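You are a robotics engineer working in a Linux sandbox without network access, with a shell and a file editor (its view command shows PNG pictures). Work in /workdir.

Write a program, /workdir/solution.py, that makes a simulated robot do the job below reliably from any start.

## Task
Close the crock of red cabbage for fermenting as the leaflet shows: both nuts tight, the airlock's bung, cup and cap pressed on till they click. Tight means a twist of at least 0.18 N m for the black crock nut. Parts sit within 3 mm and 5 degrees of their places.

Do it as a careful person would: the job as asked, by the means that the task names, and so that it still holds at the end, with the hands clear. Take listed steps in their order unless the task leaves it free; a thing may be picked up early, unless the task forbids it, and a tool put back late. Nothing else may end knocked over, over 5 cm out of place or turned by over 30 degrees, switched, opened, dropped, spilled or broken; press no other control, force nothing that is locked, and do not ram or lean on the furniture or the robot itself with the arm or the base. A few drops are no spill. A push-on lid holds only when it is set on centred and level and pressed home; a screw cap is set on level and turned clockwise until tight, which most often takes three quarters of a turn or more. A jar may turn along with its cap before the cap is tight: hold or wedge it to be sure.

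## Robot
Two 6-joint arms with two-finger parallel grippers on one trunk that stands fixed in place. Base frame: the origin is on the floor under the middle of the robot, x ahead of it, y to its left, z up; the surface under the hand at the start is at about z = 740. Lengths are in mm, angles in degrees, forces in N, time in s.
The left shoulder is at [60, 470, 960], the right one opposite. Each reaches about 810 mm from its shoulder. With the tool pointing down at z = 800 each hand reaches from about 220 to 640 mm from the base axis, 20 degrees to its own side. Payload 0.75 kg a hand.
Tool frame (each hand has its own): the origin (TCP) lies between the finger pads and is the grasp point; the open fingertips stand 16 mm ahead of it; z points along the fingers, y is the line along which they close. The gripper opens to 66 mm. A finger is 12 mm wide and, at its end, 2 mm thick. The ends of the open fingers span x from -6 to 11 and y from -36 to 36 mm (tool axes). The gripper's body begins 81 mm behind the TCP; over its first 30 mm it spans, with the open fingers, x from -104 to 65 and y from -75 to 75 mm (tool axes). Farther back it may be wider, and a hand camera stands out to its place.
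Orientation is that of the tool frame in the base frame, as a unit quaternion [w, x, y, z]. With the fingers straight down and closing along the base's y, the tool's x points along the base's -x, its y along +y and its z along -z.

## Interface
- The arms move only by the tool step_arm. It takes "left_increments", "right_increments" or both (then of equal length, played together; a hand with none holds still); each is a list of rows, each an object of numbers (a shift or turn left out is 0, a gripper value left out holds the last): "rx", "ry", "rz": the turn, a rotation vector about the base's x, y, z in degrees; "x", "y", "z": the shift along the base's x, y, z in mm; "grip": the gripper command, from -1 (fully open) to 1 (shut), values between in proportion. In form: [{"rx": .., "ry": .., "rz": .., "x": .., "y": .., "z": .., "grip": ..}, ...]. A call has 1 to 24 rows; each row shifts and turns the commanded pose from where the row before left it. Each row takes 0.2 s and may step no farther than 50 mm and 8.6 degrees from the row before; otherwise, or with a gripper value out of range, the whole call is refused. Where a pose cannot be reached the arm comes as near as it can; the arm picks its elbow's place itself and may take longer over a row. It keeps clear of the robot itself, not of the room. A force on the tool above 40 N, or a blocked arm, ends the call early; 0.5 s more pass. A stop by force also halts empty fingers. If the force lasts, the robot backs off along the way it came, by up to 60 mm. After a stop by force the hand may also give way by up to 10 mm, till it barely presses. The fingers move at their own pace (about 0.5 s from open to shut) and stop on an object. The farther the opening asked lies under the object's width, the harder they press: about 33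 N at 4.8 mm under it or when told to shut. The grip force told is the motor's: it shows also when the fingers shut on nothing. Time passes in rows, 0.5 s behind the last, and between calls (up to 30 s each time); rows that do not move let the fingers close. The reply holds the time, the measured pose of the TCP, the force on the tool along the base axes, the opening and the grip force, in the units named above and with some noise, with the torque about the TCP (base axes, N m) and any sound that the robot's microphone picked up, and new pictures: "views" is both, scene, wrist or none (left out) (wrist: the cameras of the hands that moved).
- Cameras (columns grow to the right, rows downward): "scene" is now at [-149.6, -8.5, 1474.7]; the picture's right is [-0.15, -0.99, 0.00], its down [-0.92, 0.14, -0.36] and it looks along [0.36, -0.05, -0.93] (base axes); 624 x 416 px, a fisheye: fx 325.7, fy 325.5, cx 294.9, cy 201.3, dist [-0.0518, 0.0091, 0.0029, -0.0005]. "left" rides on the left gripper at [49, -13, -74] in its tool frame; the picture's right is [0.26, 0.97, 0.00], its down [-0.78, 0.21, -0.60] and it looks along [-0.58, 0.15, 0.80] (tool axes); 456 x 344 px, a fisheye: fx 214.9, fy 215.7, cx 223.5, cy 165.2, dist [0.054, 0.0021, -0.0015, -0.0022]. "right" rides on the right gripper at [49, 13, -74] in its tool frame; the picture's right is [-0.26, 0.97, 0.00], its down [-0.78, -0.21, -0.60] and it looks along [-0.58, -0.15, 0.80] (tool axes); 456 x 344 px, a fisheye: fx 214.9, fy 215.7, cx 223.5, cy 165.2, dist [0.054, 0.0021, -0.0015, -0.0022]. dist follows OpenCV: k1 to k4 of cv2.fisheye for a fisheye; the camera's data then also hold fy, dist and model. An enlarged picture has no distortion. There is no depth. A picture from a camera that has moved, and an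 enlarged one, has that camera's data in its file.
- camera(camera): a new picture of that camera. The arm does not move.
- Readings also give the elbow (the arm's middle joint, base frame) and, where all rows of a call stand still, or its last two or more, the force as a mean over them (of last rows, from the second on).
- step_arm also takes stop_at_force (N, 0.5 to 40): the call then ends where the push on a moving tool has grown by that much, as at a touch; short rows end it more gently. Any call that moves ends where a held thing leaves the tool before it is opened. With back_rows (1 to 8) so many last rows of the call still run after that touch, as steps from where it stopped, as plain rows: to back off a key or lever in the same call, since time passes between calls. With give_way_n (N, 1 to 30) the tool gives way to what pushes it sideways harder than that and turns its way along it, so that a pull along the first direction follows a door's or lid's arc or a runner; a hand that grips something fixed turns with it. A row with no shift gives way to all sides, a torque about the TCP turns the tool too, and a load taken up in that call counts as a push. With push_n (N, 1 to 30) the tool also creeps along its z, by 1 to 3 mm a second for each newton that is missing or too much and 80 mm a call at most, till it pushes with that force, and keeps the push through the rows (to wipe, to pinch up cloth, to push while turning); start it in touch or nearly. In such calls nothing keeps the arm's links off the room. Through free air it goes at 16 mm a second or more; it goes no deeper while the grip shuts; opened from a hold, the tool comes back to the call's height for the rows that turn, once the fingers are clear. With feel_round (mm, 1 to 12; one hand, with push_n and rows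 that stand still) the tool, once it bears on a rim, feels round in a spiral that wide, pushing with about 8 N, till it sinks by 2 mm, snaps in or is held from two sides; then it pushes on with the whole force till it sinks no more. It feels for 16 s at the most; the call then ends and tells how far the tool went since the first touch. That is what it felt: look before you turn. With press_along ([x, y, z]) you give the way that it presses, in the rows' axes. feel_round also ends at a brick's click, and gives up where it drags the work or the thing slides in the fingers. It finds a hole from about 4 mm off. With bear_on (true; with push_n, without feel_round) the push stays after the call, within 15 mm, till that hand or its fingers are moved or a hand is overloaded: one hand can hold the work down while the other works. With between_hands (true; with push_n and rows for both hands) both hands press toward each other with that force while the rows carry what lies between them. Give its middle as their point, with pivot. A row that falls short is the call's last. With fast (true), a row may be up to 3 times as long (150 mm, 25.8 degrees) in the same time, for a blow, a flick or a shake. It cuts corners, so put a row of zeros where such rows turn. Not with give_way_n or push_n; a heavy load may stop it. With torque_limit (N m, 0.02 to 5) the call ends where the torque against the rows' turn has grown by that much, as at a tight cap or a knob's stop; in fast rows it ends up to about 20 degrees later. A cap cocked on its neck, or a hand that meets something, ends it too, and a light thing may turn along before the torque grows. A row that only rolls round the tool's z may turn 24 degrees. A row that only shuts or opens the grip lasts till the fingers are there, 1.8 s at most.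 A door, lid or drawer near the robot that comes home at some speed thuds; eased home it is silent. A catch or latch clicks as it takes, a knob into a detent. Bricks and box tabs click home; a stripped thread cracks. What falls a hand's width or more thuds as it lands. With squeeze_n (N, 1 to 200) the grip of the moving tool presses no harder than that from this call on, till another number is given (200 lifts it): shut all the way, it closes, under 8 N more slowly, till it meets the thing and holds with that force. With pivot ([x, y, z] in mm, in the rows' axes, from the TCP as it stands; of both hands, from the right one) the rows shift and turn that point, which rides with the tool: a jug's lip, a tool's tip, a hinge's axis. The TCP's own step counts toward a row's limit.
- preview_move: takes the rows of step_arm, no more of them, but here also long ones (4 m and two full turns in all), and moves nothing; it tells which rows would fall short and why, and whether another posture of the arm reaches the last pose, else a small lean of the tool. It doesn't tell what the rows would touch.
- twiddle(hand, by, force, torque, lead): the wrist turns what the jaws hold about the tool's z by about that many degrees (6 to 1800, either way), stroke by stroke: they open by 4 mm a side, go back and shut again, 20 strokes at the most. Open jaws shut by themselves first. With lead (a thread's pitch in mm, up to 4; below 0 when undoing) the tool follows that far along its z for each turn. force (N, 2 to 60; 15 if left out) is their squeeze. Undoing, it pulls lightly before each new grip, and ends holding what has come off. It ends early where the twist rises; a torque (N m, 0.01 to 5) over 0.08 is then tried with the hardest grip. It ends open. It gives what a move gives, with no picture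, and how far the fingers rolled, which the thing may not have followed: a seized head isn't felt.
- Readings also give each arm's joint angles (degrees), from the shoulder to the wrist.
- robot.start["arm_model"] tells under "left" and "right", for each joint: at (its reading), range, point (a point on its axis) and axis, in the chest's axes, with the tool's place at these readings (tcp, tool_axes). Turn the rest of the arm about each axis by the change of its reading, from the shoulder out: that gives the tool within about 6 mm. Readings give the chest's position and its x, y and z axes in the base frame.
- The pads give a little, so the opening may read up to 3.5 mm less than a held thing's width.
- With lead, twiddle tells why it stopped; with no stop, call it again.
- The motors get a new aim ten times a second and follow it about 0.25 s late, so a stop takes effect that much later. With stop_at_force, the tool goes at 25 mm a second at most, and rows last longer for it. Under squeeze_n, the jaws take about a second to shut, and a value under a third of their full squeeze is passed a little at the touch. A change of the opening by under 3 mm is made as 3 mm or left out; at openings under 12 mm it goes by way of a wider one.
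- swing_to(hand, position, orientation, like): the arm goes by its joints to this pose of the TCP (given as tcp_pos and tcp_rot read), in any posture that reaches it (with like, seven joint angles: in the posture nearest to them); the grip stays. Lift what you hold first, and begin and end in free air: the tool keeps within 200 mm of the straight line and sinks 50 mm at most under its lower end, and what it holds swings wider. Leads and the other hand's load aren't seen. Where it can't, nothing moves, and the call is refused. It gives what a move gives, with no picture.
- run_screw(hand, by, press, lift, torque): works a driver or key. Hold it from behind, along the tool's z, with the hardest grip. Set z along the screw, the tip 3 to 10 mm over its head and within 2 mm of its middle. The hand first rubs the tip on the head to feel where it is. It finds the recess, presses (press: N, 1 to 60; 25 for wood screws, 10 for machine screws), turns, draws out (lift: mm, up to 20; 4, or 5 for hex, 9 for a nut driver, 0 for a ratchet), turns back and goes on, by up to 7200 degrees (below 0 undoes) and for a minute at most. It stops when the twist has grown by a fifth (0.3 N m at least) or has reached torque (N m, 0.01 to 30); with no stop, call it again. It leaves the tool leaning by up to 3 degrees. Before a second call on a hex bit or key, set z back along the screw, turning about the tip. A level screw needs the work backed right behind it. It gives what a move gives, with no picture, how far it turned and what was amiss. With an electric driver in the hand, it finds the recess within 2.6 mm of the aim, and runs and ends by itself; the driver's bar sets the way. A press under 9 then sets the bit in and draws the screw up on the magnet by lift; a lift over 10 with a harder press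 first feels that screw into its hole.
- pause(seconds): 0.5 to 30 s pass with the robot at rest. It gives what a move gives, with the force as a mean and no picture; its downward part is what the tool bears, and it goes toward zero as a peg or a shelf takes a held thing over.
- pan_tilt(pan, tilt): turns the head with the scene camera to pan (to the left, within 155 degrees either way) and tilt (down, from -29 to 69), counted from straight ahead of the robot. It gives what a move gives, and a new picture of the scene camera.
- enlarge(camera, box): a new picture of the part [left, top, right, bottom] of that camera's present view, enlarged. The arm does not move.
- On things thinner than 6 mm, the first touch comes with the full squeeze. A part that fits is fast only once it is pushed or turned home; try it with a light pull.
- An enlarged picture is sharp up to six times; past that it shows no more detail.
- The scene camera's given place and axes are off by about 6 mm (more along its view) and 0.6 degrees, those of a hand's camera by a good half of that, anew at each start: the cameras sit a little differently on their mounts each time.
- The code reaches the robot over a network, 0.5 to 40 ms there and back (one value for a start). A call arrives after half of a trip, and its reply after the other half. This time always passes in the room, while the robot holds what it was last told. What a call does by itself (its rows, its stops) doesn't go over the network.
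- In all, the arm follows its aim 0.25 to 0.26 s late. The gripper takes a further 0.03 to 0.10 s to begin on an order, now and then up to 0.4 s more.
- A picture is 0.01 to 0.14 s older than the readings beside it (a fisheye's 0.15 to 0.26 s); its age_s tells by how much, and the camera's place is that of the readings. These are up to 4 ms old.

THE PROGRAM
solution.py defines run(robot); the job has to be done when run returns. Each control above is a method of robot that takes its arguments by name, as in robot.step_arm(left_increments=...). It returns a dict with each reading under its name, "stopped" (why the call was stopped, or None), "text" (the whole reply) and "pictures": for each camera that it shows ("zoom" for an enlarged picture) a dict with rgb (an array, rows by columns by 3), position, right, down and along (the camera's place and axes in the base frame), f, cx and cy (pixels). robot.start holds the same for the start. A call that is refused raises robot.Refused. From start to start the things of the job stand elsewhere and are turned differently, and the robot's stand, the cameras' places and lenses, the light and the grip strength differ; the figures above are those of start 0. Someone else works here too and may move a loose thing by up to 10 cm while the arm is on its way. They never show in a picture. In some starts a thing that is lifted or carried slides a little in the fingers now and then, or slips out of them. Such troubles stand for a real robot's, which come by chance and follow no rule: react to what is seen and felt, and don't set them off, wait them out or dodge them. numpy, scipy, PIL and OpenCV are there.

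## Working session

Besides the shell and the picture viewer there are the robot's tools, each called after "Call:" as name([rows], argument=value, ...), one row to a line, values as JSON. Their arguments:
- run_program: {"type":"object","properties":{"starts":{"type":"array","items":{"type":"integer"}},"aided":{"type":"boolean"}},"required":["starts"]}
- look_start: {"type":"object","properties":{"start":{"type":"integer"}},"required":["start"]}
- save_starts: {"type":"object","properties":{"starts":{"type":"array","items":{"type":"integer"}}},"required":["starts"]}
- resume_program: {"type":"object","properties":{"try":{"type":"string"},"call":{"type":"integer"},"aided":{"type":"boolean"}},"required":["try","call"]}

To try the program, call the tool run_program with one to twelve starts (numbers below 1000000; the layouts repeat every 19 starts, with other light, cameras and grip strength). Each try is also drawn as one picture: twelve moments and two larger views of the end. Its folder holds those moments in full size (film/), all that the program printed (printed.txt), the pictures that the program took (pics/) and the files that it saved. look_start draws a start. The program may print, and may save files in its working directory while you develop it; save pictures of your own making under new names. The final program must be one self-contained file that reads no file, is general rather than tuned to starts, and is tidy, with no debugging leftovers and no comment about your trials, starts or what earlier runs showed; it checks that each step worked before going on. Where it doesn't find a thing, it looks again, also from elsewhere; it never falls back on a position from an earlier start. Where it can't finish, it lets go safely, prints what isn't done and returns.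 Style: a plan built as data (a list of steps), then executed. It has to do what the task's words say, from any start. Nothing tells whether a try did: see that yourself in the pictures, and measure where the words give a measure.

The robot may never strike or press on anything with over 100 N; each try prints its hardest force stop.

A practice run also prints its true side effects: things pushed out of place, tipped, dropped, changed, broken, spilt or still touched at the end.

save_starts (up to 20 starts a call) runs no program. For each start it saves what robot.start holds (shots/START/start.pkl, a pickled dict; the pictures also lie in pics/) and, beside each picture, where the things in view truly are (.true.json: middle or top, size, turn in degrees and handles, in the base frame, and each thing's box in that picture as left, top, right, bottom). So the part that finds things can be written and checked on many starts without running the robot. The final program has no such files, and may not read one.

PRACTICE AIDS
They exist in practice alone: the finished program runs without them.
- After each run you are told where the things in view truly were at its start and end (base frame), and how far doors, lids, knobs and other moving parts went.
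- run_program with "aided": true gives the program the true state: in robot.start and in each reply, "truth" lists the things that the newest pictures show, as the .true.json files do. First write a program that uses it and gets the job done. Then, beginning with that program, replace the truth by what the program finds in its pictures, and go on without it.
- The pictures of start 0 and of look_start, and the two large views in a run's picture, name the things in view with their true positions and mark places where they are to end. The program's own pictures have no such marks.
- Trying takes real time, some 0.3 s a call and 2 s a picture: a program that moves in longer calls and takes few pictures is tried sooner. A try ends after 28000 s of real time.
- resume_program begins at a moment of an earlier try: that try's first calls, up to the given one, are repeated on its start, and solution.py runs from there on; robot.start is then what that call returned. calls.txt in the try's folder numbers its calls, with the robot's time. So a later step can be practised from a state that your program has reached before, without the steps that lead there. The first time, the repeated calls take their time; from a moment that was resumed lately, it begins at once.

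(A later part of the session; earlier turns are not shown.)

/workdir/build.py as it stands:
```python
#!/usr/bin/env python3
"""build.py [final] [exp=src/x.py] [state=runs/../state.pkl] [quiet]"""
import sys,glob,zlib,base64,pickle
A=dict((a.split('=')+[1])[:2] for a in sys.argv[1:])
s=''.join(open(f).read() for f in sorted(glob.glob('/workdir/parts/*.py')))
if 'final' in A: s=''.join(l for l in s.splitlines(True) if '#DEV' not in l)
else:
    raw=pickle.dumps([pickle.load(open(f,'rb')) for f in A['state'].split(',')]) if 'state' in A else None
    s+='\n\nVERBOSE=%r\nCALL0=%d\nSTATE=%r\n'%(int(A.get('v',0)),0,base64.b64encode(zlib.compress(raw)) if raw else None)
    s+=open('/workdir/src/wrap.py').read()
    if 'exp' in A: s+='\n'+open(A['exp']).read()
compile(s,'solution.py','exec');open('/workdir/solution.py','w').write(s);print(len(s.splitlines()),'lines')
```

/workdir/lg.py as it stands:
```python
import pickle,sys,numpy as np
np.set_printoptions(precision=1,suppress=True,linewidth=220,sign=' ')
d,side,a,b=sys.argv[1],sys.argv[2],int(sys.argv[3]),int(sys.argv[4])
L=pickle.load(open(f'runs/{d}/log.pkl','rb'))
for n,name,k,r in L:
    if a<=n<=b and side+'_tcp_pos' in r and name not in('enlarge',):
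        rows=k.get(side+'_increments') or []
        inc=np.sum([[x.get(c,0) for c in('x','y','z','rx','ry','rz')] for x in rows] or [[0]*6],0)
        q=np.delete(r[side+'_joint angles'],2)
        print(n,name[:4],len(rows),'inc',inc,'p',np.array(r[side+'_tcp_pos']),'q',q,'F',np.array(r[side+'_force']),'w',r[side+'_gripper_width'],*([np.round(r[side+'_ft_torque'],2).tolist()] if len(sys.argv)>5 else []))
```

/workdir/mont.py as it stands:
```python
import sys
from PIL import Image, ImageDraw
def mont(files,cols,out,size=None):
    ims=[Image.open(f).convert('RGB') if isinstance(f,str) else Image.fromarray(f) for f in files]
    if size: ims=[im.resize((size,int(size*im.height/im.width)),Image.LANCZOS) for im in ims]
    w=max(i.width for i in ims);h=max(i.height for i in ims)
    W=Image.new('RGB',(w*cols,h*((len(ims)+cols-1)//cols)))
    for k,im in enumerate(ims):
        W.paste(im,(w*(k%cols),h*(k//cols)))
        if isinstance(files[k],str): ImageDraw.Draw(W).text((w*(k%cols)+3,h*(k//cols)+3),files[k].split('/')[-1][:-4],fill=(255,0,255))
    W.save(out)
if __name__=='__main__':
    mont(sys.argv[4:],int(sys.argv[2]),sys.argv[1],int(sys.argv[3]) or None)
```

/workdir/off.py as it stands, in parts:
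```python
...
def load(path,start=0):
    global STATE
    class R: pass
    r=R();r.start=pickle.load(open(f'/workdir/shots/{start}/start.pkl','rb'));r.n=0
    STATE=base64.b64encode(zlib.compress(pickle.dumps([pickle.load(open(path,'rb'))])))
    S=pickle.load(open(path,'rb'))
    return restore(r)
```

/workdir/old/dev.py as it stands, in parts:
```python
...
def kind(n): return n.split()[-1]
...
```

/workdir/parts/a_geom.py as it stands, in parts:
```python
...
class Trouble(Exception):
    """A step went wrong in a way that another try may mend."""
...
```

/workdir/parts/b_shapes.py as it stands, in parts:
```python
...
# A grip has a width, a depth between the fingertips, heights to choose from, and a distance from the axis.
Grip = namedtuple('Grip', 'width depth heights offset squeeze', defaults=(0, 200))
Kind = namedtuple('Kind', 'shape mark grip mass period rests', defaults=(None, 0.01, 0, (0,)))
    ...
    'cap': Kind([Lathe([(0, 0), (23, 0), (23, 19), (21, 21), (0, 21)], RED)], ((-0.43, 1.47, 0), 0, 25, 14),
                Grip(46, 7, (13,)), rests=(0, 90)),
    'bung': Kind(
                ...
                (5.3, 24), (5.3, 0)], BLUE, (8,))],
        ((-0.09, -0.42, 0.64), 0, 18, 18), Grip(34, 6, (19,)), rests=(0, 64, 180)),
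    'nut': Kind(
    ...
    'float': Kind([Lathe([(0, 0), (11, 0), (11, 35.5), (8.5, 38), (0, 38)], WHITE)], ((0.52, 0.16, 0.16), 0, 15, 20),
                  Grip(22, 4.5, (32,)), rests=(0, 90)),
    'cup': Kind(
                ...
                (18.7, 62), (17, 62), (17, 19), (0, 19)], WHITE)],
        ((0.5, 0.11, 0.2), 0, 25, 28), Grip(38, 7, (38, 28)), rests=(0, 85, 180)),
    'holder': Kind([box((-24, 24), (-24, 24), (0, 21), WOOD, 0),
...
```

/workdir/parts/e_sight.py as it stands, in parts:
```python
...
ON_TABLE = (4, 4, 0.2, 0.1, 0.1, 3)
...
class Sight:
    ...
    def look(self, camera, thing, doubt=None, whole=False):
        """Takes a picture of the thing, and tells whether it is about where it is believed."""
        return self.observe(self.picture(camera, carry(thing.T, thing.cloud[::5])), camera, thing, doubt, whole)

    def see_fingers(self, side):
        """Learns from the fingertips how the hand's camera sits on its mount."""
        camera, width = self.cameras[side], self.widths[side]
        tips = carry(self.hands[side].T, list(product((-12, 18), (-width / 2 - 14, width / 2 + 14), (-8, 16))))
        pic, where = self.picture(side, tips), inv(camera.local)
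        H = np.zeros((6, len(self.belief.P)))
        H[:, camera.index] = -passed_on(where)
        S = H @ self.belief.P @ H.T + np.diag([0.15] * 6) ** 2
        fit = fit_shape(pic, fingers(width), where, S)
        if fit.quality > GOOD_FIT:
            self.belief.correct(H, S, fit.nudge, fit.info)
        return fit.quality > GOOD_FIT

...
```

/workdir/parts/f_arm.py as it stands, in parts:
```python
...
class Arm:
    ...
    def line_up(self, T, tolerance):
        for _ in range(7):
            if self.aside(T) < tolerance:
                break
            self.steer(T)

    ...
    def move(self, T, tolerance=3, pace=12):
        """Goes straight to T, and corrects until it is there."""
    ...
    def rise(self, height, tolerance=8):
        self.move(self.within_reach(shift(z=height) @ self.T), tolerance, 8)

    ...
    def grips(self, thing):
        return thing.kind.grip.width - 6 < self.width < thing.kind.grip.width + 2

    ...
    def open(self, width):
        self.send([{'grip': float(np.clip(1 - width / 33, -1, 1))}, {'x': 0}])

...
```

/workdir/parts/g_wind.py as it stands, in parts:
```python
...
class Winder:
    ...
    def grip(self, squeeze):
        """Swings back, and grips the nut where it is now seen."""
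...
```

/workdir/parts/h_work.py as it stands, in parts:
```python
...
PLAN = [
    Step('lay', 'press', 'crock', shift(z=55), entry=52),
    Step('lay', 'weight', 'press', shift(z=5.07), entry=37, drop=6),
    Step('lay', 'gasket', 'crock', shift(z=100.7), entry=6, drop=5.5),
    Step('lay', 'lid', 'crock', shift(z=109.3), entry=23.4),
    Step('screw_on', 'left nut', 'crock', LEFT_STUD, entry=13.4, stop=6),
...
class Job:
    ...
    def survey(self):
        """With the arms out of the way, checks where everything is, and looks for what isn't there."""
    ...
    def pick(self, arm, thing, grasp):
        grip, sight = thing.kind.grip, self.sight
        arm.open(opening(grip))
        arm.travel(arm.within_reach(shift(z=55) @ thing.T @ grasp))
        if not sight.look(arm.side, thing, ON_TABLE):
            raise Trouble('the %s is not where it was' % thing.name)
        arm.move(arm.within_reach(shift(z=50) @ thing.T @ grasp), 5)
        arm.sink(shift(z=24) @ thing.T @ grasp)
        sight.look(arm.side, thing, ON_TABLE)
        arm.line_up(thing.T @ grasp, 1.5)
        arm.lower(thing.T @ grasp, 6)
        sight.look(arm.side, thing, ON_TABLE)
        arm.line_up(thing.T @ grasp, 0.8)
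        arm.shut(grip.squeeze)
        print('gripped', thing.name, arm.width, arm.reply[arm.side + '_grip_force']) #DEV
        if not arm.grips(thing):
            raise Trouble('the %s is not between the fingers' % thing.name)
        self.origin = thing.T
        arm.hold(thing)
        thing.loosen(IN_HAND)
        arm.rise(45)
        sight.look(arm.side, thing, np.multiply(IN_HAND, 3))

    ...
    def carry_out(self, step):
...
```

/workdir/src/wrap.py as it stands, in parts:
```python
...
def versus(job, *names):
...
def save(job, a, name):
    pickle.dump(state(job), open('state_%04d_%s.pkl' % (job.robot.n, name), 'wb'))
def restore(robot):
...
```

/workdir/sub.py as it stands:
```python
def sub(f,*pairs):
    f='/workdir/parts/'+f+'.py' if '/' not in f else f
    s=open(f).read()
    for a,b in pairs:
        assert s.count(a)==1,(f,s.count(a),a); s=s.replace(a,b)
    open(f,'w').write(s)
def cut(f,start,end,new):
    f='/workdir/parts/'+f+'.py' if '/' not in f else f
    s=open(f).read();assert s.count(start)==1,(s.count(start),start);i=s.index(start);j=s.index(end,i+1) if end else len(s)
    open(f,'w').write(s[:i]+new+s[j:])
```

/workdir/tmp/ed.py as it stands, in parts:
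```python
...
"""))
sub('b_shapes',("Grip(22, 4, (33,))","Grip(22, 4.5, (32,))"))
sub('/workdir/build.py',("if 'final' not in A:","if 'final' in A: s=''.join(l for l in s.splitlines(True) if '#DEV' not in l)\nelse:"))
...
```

View /workdir/tmp/m.jpg

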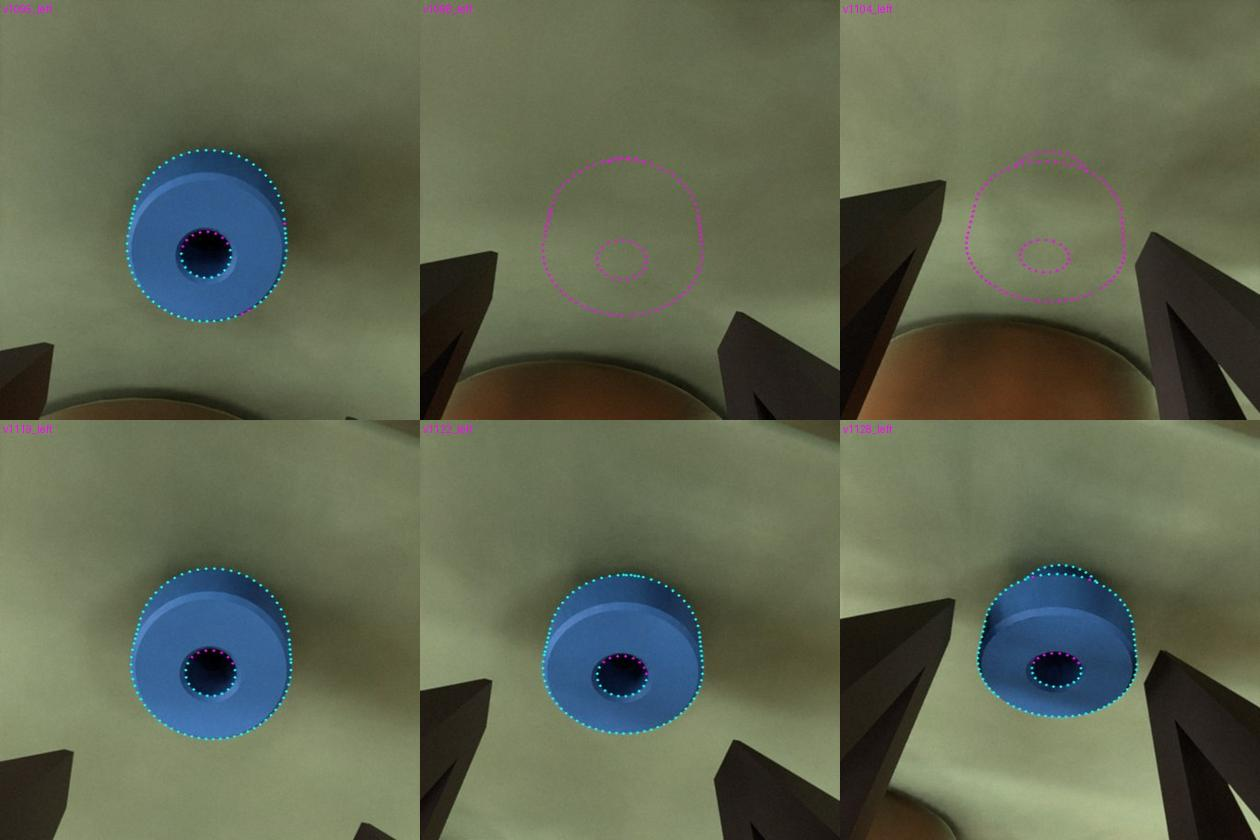

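```bash
cd /workdir && cat > tmp/e.py <<'E'
from sub import *
sub('b_shapes',("Grip = namedtuple('Grip', 'width depth heights offset squeeze', defaults=(0, 200))","Grip = namedtuple('Grip', 'width depth heights offset squeeze give', defaults=(0, 200, 6))"),
 ("Grip(34, 6, (19,))","Grip(34, 6, (19,), give=11)"),("Grip(46, 7, (13,))","Grip(46, 7, (13,), give=14)"),("Grip(38, 7, (38, 28))","Grip(38, 7, (38, 28), give=14)"),
 ("Grip(22, 4.5, (32,))","Grip(22, 4.5, (32,), give=10)"))
sub('f_arm',("thing.kind.grip.width - 6 < self.width < thing.kind.grip.width + 2","-2 < thing.kind.grip.width - self.width < thing.kind.grip.give"))
sub('h_work',("""        if not sight.look(arm.side, thing, ON_TABLE):
            raise Trouble('the %s is not where it was' % thing.name)
        arm.move(""","""        sight.expect(arm.side, thing)
        arm.move("""),
("""        sight.look(arm.side, thing, ON_TABLE)
        arm.line_up(thing.T @ grasp, 1.5)""","""        sight.expect(arm.side, thing)
        arm.line_up(thing.T @ grasp, 1.5)"""),
("""        sight.look(arm.side, thing, ON_TABLE)
        arm.line_up(thing.T @ grasp, 0.8)""","""        sight.expect(arm.side, thing)
        arm.line_up(thing.T @ grasp, 0.8)"""))
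sub('e_sight',("""    def see_fingers(""","""    def expect(self, camera, thing):
        if not self.look(camera, thing, ON_TABLE):
            raise Trouble('the %s is not where it was' % thing.name)

    def see_fingers("""))
E
./py tmp/e.py; cat > src/x4.py <<'E'
def experiment(robot):
    job=restore(robot)
    job.arms['left'].rise(50)
    for step in PLAN[8:]: job.carry_out(step)
    job.survey();versus(job);save(job,0,'end')
E
python3 build.py exp=src/x4.py state=runs/029_start3/state_1086_carry_out.pkl v=1
```

```text
1724 lines
```

Call:
resume_program(try="029_start3", call=1086, aided=true)

```text
start 3: the program ran to its end; ended at 1655 s after 339 calls; force stops 1, the hardest at 46 N; side effects: kraut lid is still touched; kraut bung is still touched; picture: runs/030_start3/film.png
truly, at the start (base frame, mm): red cabbage crock middle [475.0, 70.0, 806.0], turned -90.0 degrees; cabbage press middle [298.0, 314.0, 761.0], turned -91.0 degrees; crock weight middle [321.0, 197.0, 752.0], turned -70.0 degrees; crock gasket middle [502.0, 302.0, 744.0], turned 51.0 degrees; crock lid middle [513.0, -156.0, 754.0], turned 2.0 degrees; airlock float middle [362.0, -68.0, 759.0], turned 119.0 degrees; black crock nut middle [286.0, 86.0, 749.0], turned -68.0 degrees; black crock nut middle [357.0, 27.0, 749.0], turned -15.0 degrees; airlock bung middle [345.0, 99.0, 752.0], turned -121.0 degrees; airlock cup middle [282.0, -151.0, 760.0], turned 141.0 degrees; airlock cap middle [316.0, -211.0, 750.0], turned -20.0 degrees; airlock holder middle [297.0, -58.0, 750.0], turned -82.0 degrees; fermenting crock leaflet middle [677.0, 80.0, 943.0], turned -90.0 degrees
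truly, at the end (base frame, mm): red cabbage crock middle [468.0, 69.0, 806.0], turned -92.0 degrees; crock gasket middle [468.0, 70.0, 844.0], turned -8.0 degrees; crock lid middle [468.0, 70.0, 863.0], turned 88.0 degrees; airlock float middle [362.0, -68.0, 759.0], turned 119.0 degrees; black crock nut middle [464.0, -26.0, 868.0], turned 136.0 degrees; black crock nut middle [472.0, 164.0, 868.0], turned -70.0 degrees; airlock bung middle [468.0, 70.0, 877.0], turned 173.0 degrees; airlock cup middle [282.0, -151.0, 760.0], turned 141.0 degrees; airlock cap middle [316.0, -211.0, 750.0], turned -20.0 degrees; fermenting crock leaflet middle [685.0, 88.0, 943.0], turned -87.0 degrees; airlock holder middle [297.0, -58.0, 750.0], turned -82.0 degrees
truly, parts that move: light switch rocker turns from -7 (shut) to 7 (open) degrees: 7 at the start, 7 to 7 on the way, 7 at the end
.80(0.3,0.1)
   v1386 left lid:0.64(0.5,0.1)
   v1387 scene bun:0.77(1.3,0.2)
offset [ 0.51  0.09 20.87  0.1   0.36  0.21] [np.True_, np.False_]
   v1388 scene lid:0.41
   vs truth: bung [6, 2, 0] t0/2 @[469.0, 70.0, 897.0] [884.0, 910.0]
>> 1407 check left bung
   v1408 left bun:0.81(0.1,0.2)
   v1409 left lid:0.68(0.2,0.1)
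   v1410 scene bun:0.53(2.3,0.3)
offset [ 0.42 -0.01  6.77  0.38 -0.12  0.15] [np.True_, np.True_]
   v1411 scene lid:0.43(4.9,0.1)
   vs truth: bung [6, 2, 0] t0/1 @[468.0, 70.0, 883.0] [871.0, 896.0]
  press 1412 [ 0.66  0.12  6.56  0.42 -0.09  0.2 ] [2.1, -0.6, 5.0] 32.8
  press 1413 [ 0.55  0.06  6.08  0.31 -0.05  0.21] [-5.9, 5.5, 5.0] 32.8
  press 1414 [ 0.44  0.25  5.58  0.31 -0.04  0.32] [5.2, -5.5, 12.7] 32.8
  press 1415 [ 0.54  0.2   5.3   0.2  -0.01  0.22] [5.6, -4.8, 15.4] 32.8
  press 1416 [0.64 0.04 5.31 0.28 0.2  0.19] [-10.7, 10.8, 10.5] 32.8
  press 1417 [0.8  0.01 4.79 0.43 0.27 0.18] [-10.6, 12.8, 12.6] 32.8
  press 1418 [ 0.73  0.17  4.27  0.54  0.21 -0.07] [5.0, -4.6, 21.2] 32.8
   [1419 step_arm] heard: snap
  press 1419 [ 0.37  0.5   0.67  0.66  0.53 -0.06] [-1.8, 3.4, 18.9] 32.8
  press 1420 [ 0.42  0.42 -0.11  0.52  0.46 -0.15] [-5.6, 7.0, 18.4] 32.8
  press 1421 [ 0.32  0.52 -0.21  0.52  0.46 -0.15] [7.0, -6.0, 31.6] 32.8
  press 1422 [ 0.39  0.65 -0.16  0.77  0.49 -0.16] [-3.5, 3.9, 27.9] 32.8
  press 1423 [ 0.39  0.65 -0.06  0.77  0.49 -0.17] [-9.7, 11.2, 26.1] 32.8
  press 1424 [ 0.34  0.77 -0.06  0.81  0.6  -0.18] [-4.5, 7.7, 30.8] 32.8
   [1425 step_arm] stops so far: 1, the hardest at 46 N | stopped in row 1 (left hand): the force on the tool passed its limit at 46 N (the readings are from after the stop); the commanded pose is now the measured one
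Trouble: the left arm was stopped: stopped in row 1 (left hand): the force on the tool passed its limit at 46 N (the readings are from after the stop); the commanded pose is now the measured one
Traceback (most recent call last):
  File "solution.py", line 1716, in run
    try: (experiment if 'experiment' in globals() else _run)(spy)
         ~~~~~~~~~~~~~~~~~~~~~~~~~~~~~~~~~~~~~~~~~~~~~~~~~~~^^^^^
  File "solution.py", line 1723, in experiment
    for step in PLAN[8:]: job.carry_out(step)
                          ~~~~~~~~~~~~~^^^^^^
  File "solution.py", line 1677, in new
    try: return old(self, *a, **k)
                ~~~^^^^^^^^^^^^^^^
  File "solution.py", line 1573, in carry_out
    raise Trouble('too many tries')
<run_path>.Trouble: too many tries
```

```bash
cd /workdir && cut -c1-200 runs/030_start3/printed.txt | head -190; python3 - <<'E'
import pickle
L=pickle.load(open('/workdir/runs/030_start3/log.pkl','rb'))
for n,name,k,r in L:
    if n==1419: print({a:b for a,b in r.items() if a!='truth'})
E
```

```text
>> 1087 carry_out bung
>> 1087 survey 
   v1090 scene lid:0.49(1.1,0.3) cap:0.86(1.3,0.0) bun:0.60(2.4,0.0) flo:0.74(1.4,0.0) cup:0.70(4.1,0.1) hol:0.78(0.7,0.0)
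   vs truth: crock [6, 3, 1] t0/0; gasket [8, 3, 3] t1/0; lid [5, 2, 0] t0/0; float [6, 1, 0] t0/0; nut [5, 2, 0] t0/0; nut [6, 3, -1] t1/0; bung [4, 2, 0] t0/0; cup [6, 1, -1] t80/85; cap [5, 0, 1] t
>> 1090 pick left bung
   v1095 left bun:0.86(0.4,0.2)
   v1098 left bun:0.00
   vs truth: bung [66, -44, 0] t0/0 @[283.0, 145.0, 752.0] [740.0, 764.0]
Trouble: the bung is not where it was
>> 1098 recover 
>> 1101 survey 
   v1105 scene lid:0.55(1.4,0.1) cap:0.86(1.4,0.0) bun:0.00
   v1106 scene bun:0.00
   vs truth: crock [6, 3, 1] t0/0; gasket [8, 3, 3] t1/0; lid [5, 2, 0] t0/0; float [6, 1, 0] t0/0; nut [5, 2, 0] t0/0; nut [7, 3, -1] t1/0; bung [4, 3, 0] t0/0; cup [6, 1, -1] t80/85; cap [5, 0, 1] t
>> 1107 pick left bung
   v1112 left bun:0.91(0.9,0.2)
   v1115 left bun:0.90(0.6,0.3)
gripped bung 26.1 30.1
   v1123 left bun:0.90(1.0,0.2)
   v1128 left bun:0.26
   vs truth: bung [4, 2, 0] t0/0 @[283.0, 144.0, 798.0] [786.0, 811.0]
>> 1131 check left bung
   v1132 left bun:0.26
   v1133 left lid:0.74(0.6,0.2)
   v1134 scene bun:0.40
offset [ 0.15 -0.45 51.74  0.26  0.08  0.24] [np.True_, np.True_]
   v1135 scene lid:0.45(3.7,0.1)
   vs truth: lid [5, 2, 0] t0/0 @[472.0, 67.0, 863.0] [849.0, 877.0]; bung [5, 3, 0] t0/1 @[472.0, 66.0, 928.0] [915.0, 940.0]
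>> 1136 check left bung
   v1137 left bun:0.25
   v1138 left lid:0.73(0.3,0.1)
   v1139 scene bun:0.36
offset [ 0.71  0.09 30.87  0.27  0.04 -0.27] [np.True_, np.True_]
   v1140 scene lid:0.48(4.0,0.1)
   vs truth: lid [5, 2, 1] t0/0 @[472.0, 67.0, 863.0] [849.0, 877.0]; bung [5, 2, 0] t0/1 @[472.0, 67.0, 907.0] [894.0, 919.0]
>> 1142 check left bung
   v1143 left bun:0.68(0.6,0.4)
   v1144 left lid:0.72(0.4,0.1)
   v1145 scene bun:0.79(1.4,0.1)
offset [-1.23  1.51 19.7  -0.11  0.21 -0.09] [np.True_, np.True_]
   v1146 scene lid:0.52(3.8,0.1)
   vs truth: lid [5, 2, 1] t0/0 @[472.0, 67.0, 863.0] [849.0, 877.0]; bung [5, 3, 0] t0/1 @[470.0, 68.0, 896.0] [883.0, 908.0]
>> 1164 check left bung
   v1165 left bun:0.84(0.3,0.1)
   v1166 left lid:0.68(0.8,0.1)
   v1167 scene bun:0.00
offset [ 0.66 -0.19  5.47 -0.92 -0.62 -0.05] [np.True_, np.True_]
   v1168 scene lid:0.56(4.2,0.1)
   vs truth: lid [5, 2, 1] t0/0 @[472.0, 67.0, 863.0] [849.0, 877.0]; bung [5, 2, 0] t1/0 @[472.0, 67.0, 882.0] [870.0, 894.0]
  press 1169 [ 0.59 -0.53  5.42 -0.92 -0.57 -0.12] [6.1, -6.9, 10.0] 32.0
  press 1170 [ 0.64 -0.55  5.52 -0.97 -0.67 -0.  ] [-0.6, -0.4, 8.9] 32.0
  press 1171 [ 0.69 -0.4   5.49 -0.89 -0.82 -0.09] [2.6, -2.6, 10.8] 32.0
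  press 1172 [ 0.58 -0.35  5.56 -0.72 -0.63  0.  ] [-3.9, 2.7, 10.0] 32.0
  press 1173 [ 0.59 -0.24  5.06 -0.71 -0.64 -0.1 ] [8.0, -6.6, 17.2] 32.0
  press 1174 [ 0.44 -0.14  5.05 -0.68 -0.53 -0.  ] [-0.4, 1.1, 13.0] 32.0
  press 1175 [ 0.47 -0.1   4.92 -0.55 -0.43  0.14] [-0.6, 1.0, 16.0] 32.0
  press 1176 [ 0.38 -0.09  3.41 -0.55 -0.43  0.15] [9.9, -10.6, 21.4] 32.4
  press 1177 [ 0.4   0.02  3.42 -0.54 -0.45  0.01] [7.6, -8.3, 24.1] 32.0
  press 1178 [ 0.45  0.06  3.29 -0.46 -0.59  0.03] [12.1, -12.3, 29.2] 32.0
  press 1179 [ 0.45  0.16  3.39 -0.46 -0.59  0.03] [8.0, -8.8, 31.0] 32.0
  press 1180 [ 0.41  0.27  3.49 -0.42 -0.5  -0.09] [6.7, -7.9, 30.7] 32.0
  press 1181 [ 0.4   0.31  3.56 -0.31 -0.53 -0.08] [-1.0, 1.0, 27.4] 32.0
  press 1182 [ 0.4   0.31  3.56 -0.31 -0.53 -0.08] [0.5, -0.4, 31.8] 32.0
  press 1183 [ 0.35  0.42  3.66 -0.27 -0.42 -0.1 ] [-2.9, 3.8, 32.8] 32.0
  press 1184 [ 0.35  0.42  3.66 -0.27 -0.42 -0.1 ] [-2.4, 3.0, 37.5] 32.0
>> 1185 leave left bung
   v1188 left bun:0.90(1.9,0.3)
laid bung [   0.03   -1.16   18.26   -1.34   -0.5  -130.01] [np.True_, np.True_]
   v1190 left bun:0.91(0.2,0.2)
   vs truth: lid [5, 2, 1] t0/0 @[471.0, 67.0, 863.0] [849.0, 877.0]; bung [6, 2, 0] t1/1 @[471.0, 67.0, 880.0] [867.0, 892.0]
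Trouble: the bung does not sit in its place
>> 1190 recover 
>> 1193 survey 
   v1197 scene lid:0.51(1.9,0.0) cap:0.85(1.4,0.0) bun:0.84(1.6,0.1) flo:0.82(1.6,0.0) cup:0.70(4.0,0.1) hol:0.77(0.7,0.0)
   vs truth: crock [6, 3, 1] t0/0; gasket [7, 2, 3] t1/0; lid [5, 2, 1] t0/0; float [6, 1, 0] t0/0; nut [5, 2, 1] t0/0; nut [6, 3, -1] t1/0; bung [6, 2, 0] t1/1; cup [6, 1, -1] t80/85; cap [5, 0, 1] t
>> 1197 pick left bung
   v1202 left bun:0.91(0.8,0.0)
   v1205 left bun:0.91(0.2,0.1)
gripped bung 32.8 31.9
   v1210 left bun:0.89(1.2,0.4)
   v1213 left bun:0.76(0.7,0.4)
   vs truth: bung [6, 2, 0] t2/1 @[473.0, 66.0, 919.0] [907.0, 932.0]
>> 1215 check left bung
   v1216 left bun:0.74(0.0,0.0)
   v1217 left lid:0.48(1.0,0.2)
   v1218 scene bun:0.80(0.7,0.1)
offset [-0.16  0.25 55.42  0.31 -0.14  0.35] [np.True_, np.True_]
   v1219 scene lid:0.47(3.1,0.0)
   vs truth: lid [5, 3, 1] t0/0 @[471.0, 67.0, 863.0] [849.0, 877.0]; bung [5, 3, 1] t0/1 @[471.0, 67.0, 931.0] [919.0, 944.0]
>> 1220 check left bung
   v1221 left bun:0.71(0.2,0.1)
   v1222 left lid:0.53(0.4,0.2)
   v1223 scene bun:0.78(1.1,0.1)
offset [-0.75  2.35 31.28 -0.04 -0.19 -0.11] [np.True_, np.True_]
   v1224 scene lid:0.51(3.4,0.0)
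   vs truth: lid [5, 3, 1] t0/0 @[471.0, 67.0, 863.0] [849.0, 877.0]; bung [5, 3, 1] t0/1 @[471.0, 69.0, 907.0] [894.0, 919.0]
>> 1231 check left bung
   v1232 left bun:0.69(0.1,0.2)
   v1233 left lid:0.56(0.4,0.1)
   v1234 scene bun:0.71(1.3,0.1)
offset [-0.77  0.4  20.84 -0.26 -0.43 -0.21] [np.True_, np.True_]
   v1235 scene lid:0.50(3.5,0.0)
   vs truth: lid [5, 2, 1] t0/0 @[471.0, 67.0, 863.0] [849.0, 877.0]; bung [5, 3, 1] t1/1 @[471.0, 67.0, 896.0] [884.0, 909.0]
>> 1252 check left bung
   v1253 left bun:0.78(0.5,0.0)
   v1254 left lid:0.53(0.2,0.1)
   v1255 scene bun:0.00
offset [ 0.18 -0.32  7.12 -0.86 -0.77 -0.21] [np.True_, np.True_]
   v1256 scene lid:0.52(3.2,0.0)
   vs truth: lid [5, 2, 1] t0/0 @[471.0, 67.0, 863.0] [849.0, 877.0]; bung [5, 2, 1] t1/0 @[471.0, 67.0, 883.0] [871.0, 895.0]
  press 1257 [ 0.29 -1.23  6.99 -0.78 -0.73 -0.13] [-3.9, 3.6, 1.9] 32.8
  press 1258 [ 0.28 -1.23  7.09 -0.78 -0.73 -0.13] [2.5, -1.5, 6.8] 32.8
  press 1259 [ 0.29 -1.22  6.99 -0.78 -0.73 -0.13] [-0.4, 0.1, 7.1] 32.8
  press 1260 [ 0.2  -1.08  6.67 -0.67 -0.81 -0.2 ] [0.5, -1.7, 8.4] 32.8
  press 1261 [ 0.23 -0.96  6.4  -0.38 -1.   -0.25] [-1.7, -0.1, 10.6] 32.8
  press 1262 [ 0.14 -0.75  6.09 -0.38 -1.   -0.25] [1.8, -4.4, 12.9] 32.8
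  press 1263 [ 0.08 -0.67  5.8  -0.41 -0.85 -0.28] [1.2, -2.5, 14.0] 32.8
  press 1264 [ 0.09 -0.57  5.7  -0.41 -0.85 -0.28] [3.7, -6.2, 16.3] 32.8
  press 1265 [-0.26 -0.35  5.18 -0.35 -0.76 -0.29] [0.9, -2.7, 16.1] 32.8
  press 1266 [-0.4   0.56  2.79 -0.07 -0.51 -0.16] [7.7, -8.7, 22.2] 32.8
  press 1267 [-0.41  0.7   2.67  0.02 -0.53  0.01] [8.5, -9.8, 25.0] 32.8
  press 1268 [-0.31  0.8   2.77  0.02 -0.53  0.  ] [4.6, -4.6, 26.7] 32.8
  press 1269 [-0.37  0.77  2.87 -0.01 -0.38 -0.03] [-3.5, -0.8, 26.2] 32.8
  press 1270 [-0.37  0.88  2.77 -0.01 -0.38 -0.03] [7.8, -8.4, 34.0] 32.8
>> 1271 leave left bung
   v1274 left bun:0.92(1.7,3.2)
laid bung [   0.79    0.95   17.52   -4.23   -1.39 -149.82] [np.True_, np.True_]
   v1276 left bun:0.92(0.5,0.6)
   vs truth: lid [6, 2, 1] t0/0 @[471.0, 67.0, 863.0] [849.0, 877.0]; bung [5, 2, 1] t3/4 @[471.0, 68.0, 878.0] [865.0, 892.0]
Trouble: the bung has not clicked
>> 1276 recover 
>> 1279 survey 
   v1283 scene lid:0.47(0.9,0.1) cap:0.85(1.4,0.0) flo:0.80(1.7,0.0) cup:0.70(4.0,0.1) hol:0.77(0.8,0.0)
   vs truth: crock [6, 3, 1] t0/0; gasket [8, 2, 3] t1/0; lid [6, 2, 1] t0/0; float [6, 1, 0] t0/0; nut [6, 2, 1] t0/0; nut [7, 3, -1] t1/0; bung [5, 2, 1] t3/4; cup [6, 1, -1] t80/85; cap [5, 0, 1] t
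>> 1283 pick left bung
   v1288 left bun:0.92(0.9,0.4)
   v1291 left bun:0.91(0.8,0.5)
   [1300 step_arm] heard: snap
gripped bung 32.4 32.0
   MOVED crock [471.0, 66.0, 806.0] -> [468.0, 69.0, 806.0] between 1300 and 1301
   MOVED gasket [471.0, 67.0, 844.0] -> [468.0, 70.0, 844.0] between 1300 and 1301
   MOVED lid [471.0, 67.0, 863.0] -> [468.0, 70.0, 863.0] between 1300 and 1301
   [1301 step_arm] heard: pop
   v1298 left bun:0.87(1.0,0.7)
   MOVED press [471.0, 67.0, 816.0] -> [468.0, 71.0, 816.0] between 1233 and 1302
   MOVED weight [470.0, 68.0, 812.0] -> [467.0, 71.0, 812.0] between 1222 and 1302
   v1302 left bun:0.76(1.4,2.2)
   vs truth: bung [5, 3, 0] t5/4 @[469.0, 68.0, 916.0] [903.0, 930.0]
>> 1304 check left bung
   v1305 left bun:0.77(0.2,0.1)
   v1306 left lid:0.09
   v1307 scene bun:0.82(0.6,0.2)
offset [ 0.97  2.4  56.57 -0.33 -0.    0.54] [np.False_, np.False_]
   v1308 scene lid:0.35
   vs truth: lid [9, -1, 1] t0/0 @[468.0, 70.0, 863.0] [849.0, 877.0]; bung [6, 2, 1] t0/1 @[472.0, 69.0, 932.0] [920.0, 945.0]
Trouble: the lid is not where it was
>> 1308 recover 
>> 1309 set_down left
   v1321 left bun:0.50(8.4,9.5)
laid bung [474.62  71.11 873.09  -6.61 -16.38 -61.12] [np.True_, np.True_]
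   v1323 left bun:0.67(1.4,3.6)
>> 1324 survey 
   v1328 scene lid:0.29
   v1329 scene lid:0.36
   vs truth: crock [9, 0, 1] t0/0; gasket [11, -1, 3] t1/0; lid UNKNOWN; float [6, 1, 0] t0/0; nut [10, -2, 1] t0/0; nut [9, 0, -1] t1/0; bung [4, 3, -1] t17/29; cup [6, 1, -1] t80/85; cap [5, 0, 1] t
>> 1329 pick left bung
   v1334 left bun:0.55(0.7,0.3)
   v1337 left bun:0.50(0.9,2.1)
   v1342 left bun:0.39
   vs truth: bung [4, 3, -1] t18/29 @[468.0, 71.0, 885.0] [863.0, 907.0]
Trouble: the bung is not where it was
>> 1342 recover 
>> 1345 survey 
   v1349 scene lid:0.31
   v1350 scene lid:0.37
   vs truth: crock [9, 0, 1] t0/0; gasket [11, -1, 3] t1/0; lid UNKNOWN; float [6, 1, 0] t0/0; nut [10, -2, 1] t0/0; nut [9, 0, -1] t1/0; bung [4, 3, -1] t18/29; cup [6, 1, -1] t80/85; cap [5, 0, 1] t
>> 1350 pick left bung
   v1355 left bun:0.59(0.5,0.5)
   v1358 left bun:0.50(0.7,1.6)
gripped bung 32.8 31.8
   v1363 left bun:0.45(0.4,2.7)
   v1366 left bun:0.76(3.7,8.7)
   vs truth: bung [5, 3, 0] t28/28 @[466.0, 71.0, 921.0] [899.0, 943.0]
>> 1368 check left bung
   v1369 left bun:0.77(0.6,0.7)
   v1370 left lid:0.66(4.7,0.4)
   v1371 scene bun:0.70(4.4,0.8)
offset [-2.96  4.26 55.56 -1.26 -1.36  0.27] [np.True_, np.False_]
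   v1372 scene lid:0.32
   vs truth: bung [7, 2, 0] t2/1 @[465.0, 74.0, 932.0] [919.0, 944.0]
{'stopped': None, 'text': "t: 1650.1\nleft_tcp_pos: [473.6, 71.7, 893.8]\nleft_tcp_rot: [0.014, 0.364, 0.931, 0.019]\nleft_force: [-1.8, 3.4, 18.9]\nleft_ft_torque: [0.03, 0.0, -0.04]\nleft_gripper_width: 32.8\nleft_grip_force: 31.5\nleft_joint angles: [44.9, 51.7, 0.0, 39.4, -2.7, 88.4, 2.1]\nleft_elbow: [252.9, 277.9, 1099.0]\nright_tcp_pos: [256.6, -492.2, 1073.0]\nright_tcp_rot: [0.082, -0.004, 0.996, -0.02]\nright_force: [0.2, 0.1, -0.5]\nright_ft_torque: [0.01, 0.02, -0.01]\nright_gripper_width: 65.9\nright_grip_force: 0.0\nright_joint angles: [-5.1, -37.1, 0.0, 120.5, -1.3, 87.1, -5.7]\nright_elbow: [-73.1, -458.0, 1235.1]\nleft joints allow a turn about the tool's z of: [170.0, -170.0]\nchest position: [-0.4, -0.2, 960.1]\nchest axes: [[1.0, 0.0, 0.0003], [0.0, 1.0, 0.0], [-0.0003, 0.0, 1.0]]\nhead pan, tilt: [0.0, 48.0]\nheard: snap", 't': 1650.1, 'left_tcp_pos': [473.6, 71.7, 893.8], 'left_tcp_rot': [0.014, 0.364, 0.931, 0.019], 'left_force': [-1.8, 3.4, 18.9], 'left_ft_torque': [0.03, 0.0, -0.04], 'left_gripper_width': 32.8, 'left_grip_force': 31.5, 'left_joint angles': [44.9, 51.7, 0.0, 39.4, -2.7, 88.4, 2.1], 'left_elbow': [252.9, 277.9, 1099.0], 'right_tcp_pos': [256.6, -492.2, 1073.0], 'right_tcp_rot': [0.082, -0.004, 0.996, -0.02], 'right_force': [0.2, 0.1, -0.5], 'right_ft_torque': [0.01, 0.02, -0.01], 'right_gripper_width': 65.9, 'right_grip_force': 0.0, 'right_joint angles': [-5.1, -37.1, 0.0, 120.5, -1.3, 87.1, -5.7], 'right_elbow': [-73.1, -458.0, 1235.1], "left joints allow a turn about the tool's z of": [170.0, -170.0], 'chest position': [-0.4, -0.2, 960.1], 'chest axes': [[1.0, 0.0, 0.0003], [0.0, 1.0, 0.0], [-0.0003, 0.0, 1.0]], 'head pan, tilt': [0.0, 48.0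], 'heard': 'snap'}
```

```bash
cd /workdir/runs/030_start3 && python3 ../../mont.py ../../tmp/m.jpg 3 420 v1123_left.jpg v1128_left.jpg v1143_left.jpg v1165_left.jpg v1167_scene.jpg v1188_left.jpg v1253_left.jpg v1255_scene.jpg v1410_scene.jpg; cd /workdir; python3 lg.py 030_start3 left 1116 1170 | cut -c1-170 | head -70
```

```text
1116 step 1 inc [ 0.3 -1.   0.  -0.3 -0.1 -0.1] p [ 290.2  147.3  793.5] q [ 62.6  23.9 114.9 -26.6  38.7  82.9] F [ 1.3 -1.8  3. ] w 48.4
1117 step 1 inc [-0.   0.2 -6.   0.   0.   0.1] p [ 290.   147.4  789.2] q [ 62.6  24.5 115.1 -27.1  37.9  83.4] F [ 0.9 -1.4  3.2] w 48.4
1118 step 1 inc [ 0.   0.1 -6.  -0.   0.   0.1] p [ 289.5  148.4  782.1] q [ 62.6  25.5 115.2 -27.6  37.2  84.2] F [ 0.   1.   2.7] w 48.4
1119 step 1 inc [ 0.3 -0.5 -6.  -0.2 -0.  -0. ] p [ 288.5  149.9  775.2] q [ 62.6  26.6 115.2 -27.9  36.9  84.6] F [-2.1  4.2  3.2] w 48.4
1120 step 1 inc [ 0.8 -1.4 -3.5 -0.5 -0.1 -0.1] p [ 289.3  147.2  772.6] q [ 62.6  27.  115.1 -28.3  35.6  85.2] F [-1.3  2.9  3.3] w 48.4
1121 step 1 inc [ 0.4  0.2 -1.8  0.  -0.   0. ] p [ 289.3  147.   771. ] q [ 62.6  27.2 115.1 -28.4  35.4  85.3] F [-1.4  1.4  3.8] w 48.4
1122 step 1 inc [ 0.4  0.3 -0.9  0.1 -0.   0. ] p [ 291.5  146.6  770.2] q [ 62.5  27.4 115.1 -29.1  34.9  85.8] F [-0.3 -1.2  3.5] w 48.4
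1124 step 1 inc [-0.4  0.5 -0.1  0.1  0.1  0.1] p [ 291.5  146.7  770. ] q [ 62.5  27.4 115.2 -29.2  34.9  86. ] F [ 0.  -0.6  4.2] w 48.4
1125 step 1 inc [-0.5  0.3 -0.   0.1  0.1  0. ] p [ 291.1  147.1  768.8] q [ 62.5  27.6 115.2 -29.1  34.9  85.9] F [-1.8  3.1  1.4] w 48.4
1126 step 4 inc [ 0  0  0  0  0  0] p [ 290.8  147.5  768.4] q [ 62.4  27.6 115.2 -28.9  35.   85.9] F [-1.2 -0.1  3. ] w 26.1
1127 step 8 inc [ 3.5 -6.7 60.4 -2.2 -1.2  0.1] p [ 290.9  146.6  814.6] q [ 62.5  20.9 114.5 -24.9  41.3  80.7] F [ 0.6  0.5 -6. ] w 26.1
1129 swin 0 inc [ 0  0  0  0  0  0] p [ 291.   146.2  815.1] q [ 62.5  20.9 114.5 -24.9  41.3  80.6] F [ 0.1 -0.3 -5.7] w 26.1
1130 step 24 inc [180.8 -70.1 116.2   3.4   4.7 -39.3] p [ 473.6   68.9  940.4] q [45.5 38.6 55.6 -4.2 73.4  6.5] F [-7.2  7.6 -2.2] w 26.1
1131 step 4 inc [ 1.5 -0.1  0.1 -0.  -0.  -0.4] p [ 474.8   68.4  941.1] q [45.5 38.8 55.2 -4.5 73.5  6.5] F [-10.1  10.6  -2.8] w 26.1
1136 step 6 inc [ -1.    1.9 -24.6   0.    0.3  -0.4] p [ 475.3   69.2  920.1] q [45.4 39.3 58.4 -4.4 69.7  5.9] F [ 0.4 -1.6  3.8] w 26.1
1141 step 1 inc [-0.3 -0.  -3.1 -0.   0.1  0.1] p [ 474.6   70.   916.1] q [45.4 39.3 59.1 -4.4 69.2  5.9] F [ 1.9 -2.5  3.7] w 28.1
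1142 step 1 inc [-0.1 -0.4 -3.  -0.1 -0.   0.1] p [ 473.5   70.4  909.3] q [45.3 39.3 60.5 -4.  67.8  5.9] F [ 3.2 -5.1  2.9] w 32.0
1147 step 1 inc [ 0.6 -0.8  0.3 -0.1 -0.3  0. ] p [ 473.9   70.   909.3] q [45.3 39.3 60.3 -4.  67.8  5.9] F [-9.2  9.9 -1.6] w 32.0
1148 step 1 inc [-0.  -0.5  0.1 -0.  -0.1 -0. ] p [ 474.1   70.   909.4] q [45.3 39.4 60.3 -4.  67.8  5.9] F [-8.9  9.1 -1.2] w 32.0
1149 step 1 inc [-0.1 -0.5  0.1 -0.  -0.1  0. ] p [ 474.9   70.7  909.4] q [45.3 39.4 60.2 -4.2 67.8  5.9] F [-8.3  8.4 -0.7] w 32.0
1150 step 1 inc [-0.6 -1.   0.1 -0.1 -0.1 -0. ] p [ 475.6   69.9  909. ] q [45.3 39.6 60.  -4.3 67.9  6. ] F [-10.4  10.1  -2.7] w 32.0
1151 step 1 inc [-0.9 -0.5 -0.1  0.   0.1 -0. ] p [ 474.8   69.2  909. ] q [45.4 39.6 60.  -4.3 67.8  6.1] F [ 2.7 -1.7  1.7] w 32.0
1152 step 1 inc [-0.5 -0.1 -0.1  0.   0.1  0. ] p [ 474.5   69.1  908.8] q [45.4 39.6 60.  -4.3 67.8  6.1] F [ 1.9 -1.1  2.4] w 32.0
1153 step 1 inc [-0.3 -0.1 -0.   0.   0.   0. ] p [ 474.    68.8  908.5] q [45.5 39.6 60.  -4.4 67.8  6.2] F [-2.5  1.6  0.8] w 32.0
1154 step 1 inc [ 0.   0.1 -2.5  0.   0.  -0. ] p [ 473.5   69.1  907.3] q [45.5 39.6 60.3 -4.4 67.7  6.2] F [ 4.6 -2.6  2.3] w 32.0
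1155 step 1 inc [ 0.3 -0.1 -2.4 -0.  -0.1  0. ] p [ 474.    68.5  906.9] q [45.5 39.6 60.3 -4.4 67.4  6.3] F [ 1.5 -0.9  2.6] w 32.0
1156 step 1 inc [ 0.   0.3 -2.5  0.   0.  -0. ] p [ 474.1   68.2  905.9] q [45.5 39.6 60.6 -4.4 66.9  6.3] F [ 2.6 -1.6  3.4] w 32.0
1157 step 1 inc [-0.1  0.5 -2.6  0.1  0.1 -0. ] p [ 474.    68.2  903.8] q [45.5 39.6 61.  -4.4 66.5  6.3] F [ 1.3 -1.   4. ] w 32.0
1158 step 1 inc [-0.1  0.5 -2.6  0.1  0.1  0. ] p [ 473.9   68.4  901.3] q [45.5 39.7 61.3 -4.4 66.1  6.3] F [ 2.3 -2.   4.4] w 32.0
1159 step 1 inc [-0.   0.3 -2.6  0.   0.1  0. ] p [ 474.8   68.8  899.7] q [45.5 39.7 61.6 -4.5 65.7  6.4] F [-1.1  1.1  3.9] w 32.0
1160 step 1 inc [-0.6  0.1 -2.6  0.   0.2 -0.1] p [ 474.9   68.8  899. ] q [45.4 39.8 61.7 -4.4 65.5  6.4] F [ 0.9 -2.2  6.1] w 32.0
1161 step 1 inc [-0.7  0.1 -2.6  0.1  0.1 -0.1] p [ 474.8   68.9  895.3] q [45.4 39.7 62.5 -4.3 64.6  6.4] F [ 7.6 -7.6  9.9] w 32.0
1162 step 1 inc [-0.6  0.1 -2.6  0.1  0.1 -0.1] p [ 474.8   68.9  895.4] q [45.4 39.7 62.5 -4.3 64.6  6.4] F [ 0.8  0.9  8.3] w 32.0
1163 step 1 inc [-0.7  0.1 -2.6  0.1  0.1 -0.1] p [ 474.8   68.9  895.4] q [45.4 39.7 62.5 -4.3 64.6  6.4] F [ 0.7 -0.2  9.7] w 32.0
1164 step 2 inc [ 4.7  0.3 13.8 -1.4 -1.3  0.2] p [ 474.8   68.8  894.8] q [45.3 39.7 62.7 -4.  64.3  6. ] F [ 5.3 -6.5  8.5] w 32.0
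1169 step 1 inc [-1.2  1.  -5.5  0.6  0.5  0. ] p [ 474.7   68.9  894.8] q [45.3 39.6 62.9 -4.  64.   6. ] F [ 6.1 -6.9 10. ] w 32.0
1170 step 1 inc [-1.2  1.2 -5.5  0.6  0.5  0. ] p [ 474.7   68.9  894.9] q [45.3 39.6 62.9 -4.1 64.   6. ] F [-0.6 -0.4  8.9] w 32.0
```

View /workdir/tmp/m.jpg

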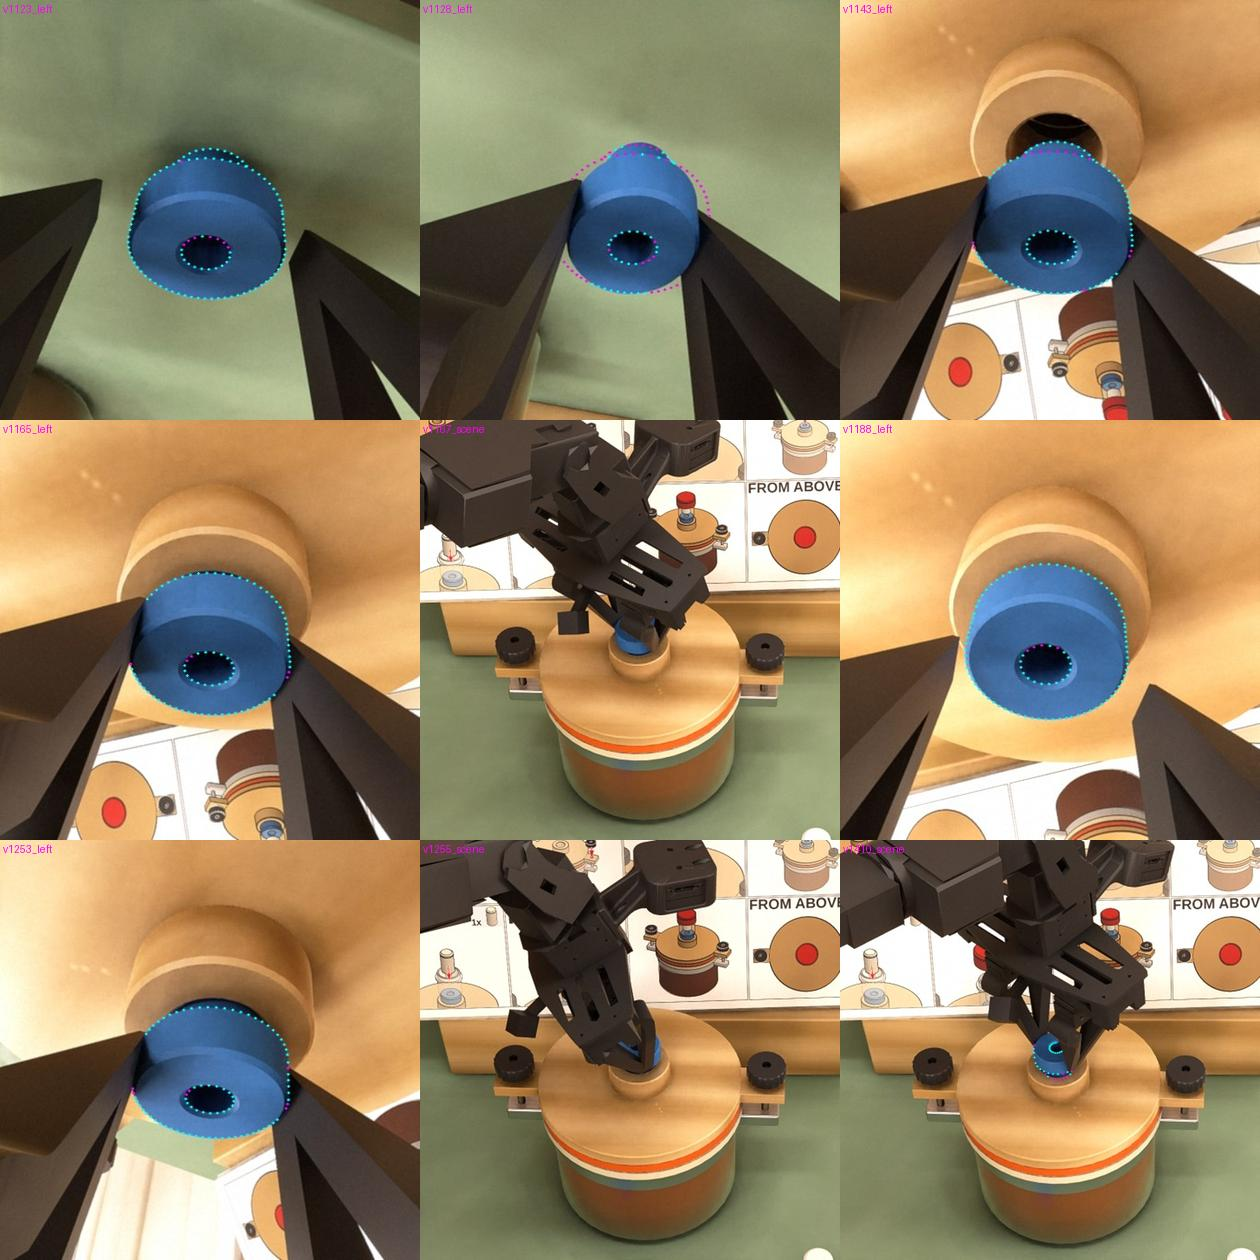

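```bash
cd /workdir/runs/030_start3 && python3 ../../mont.py ../../tmp/m.jpg 2 640 v1135_scene.jpg v1329_scene.jpg v1306_left.jpg v1197_scene.jpg
```

```text
(no output)
```

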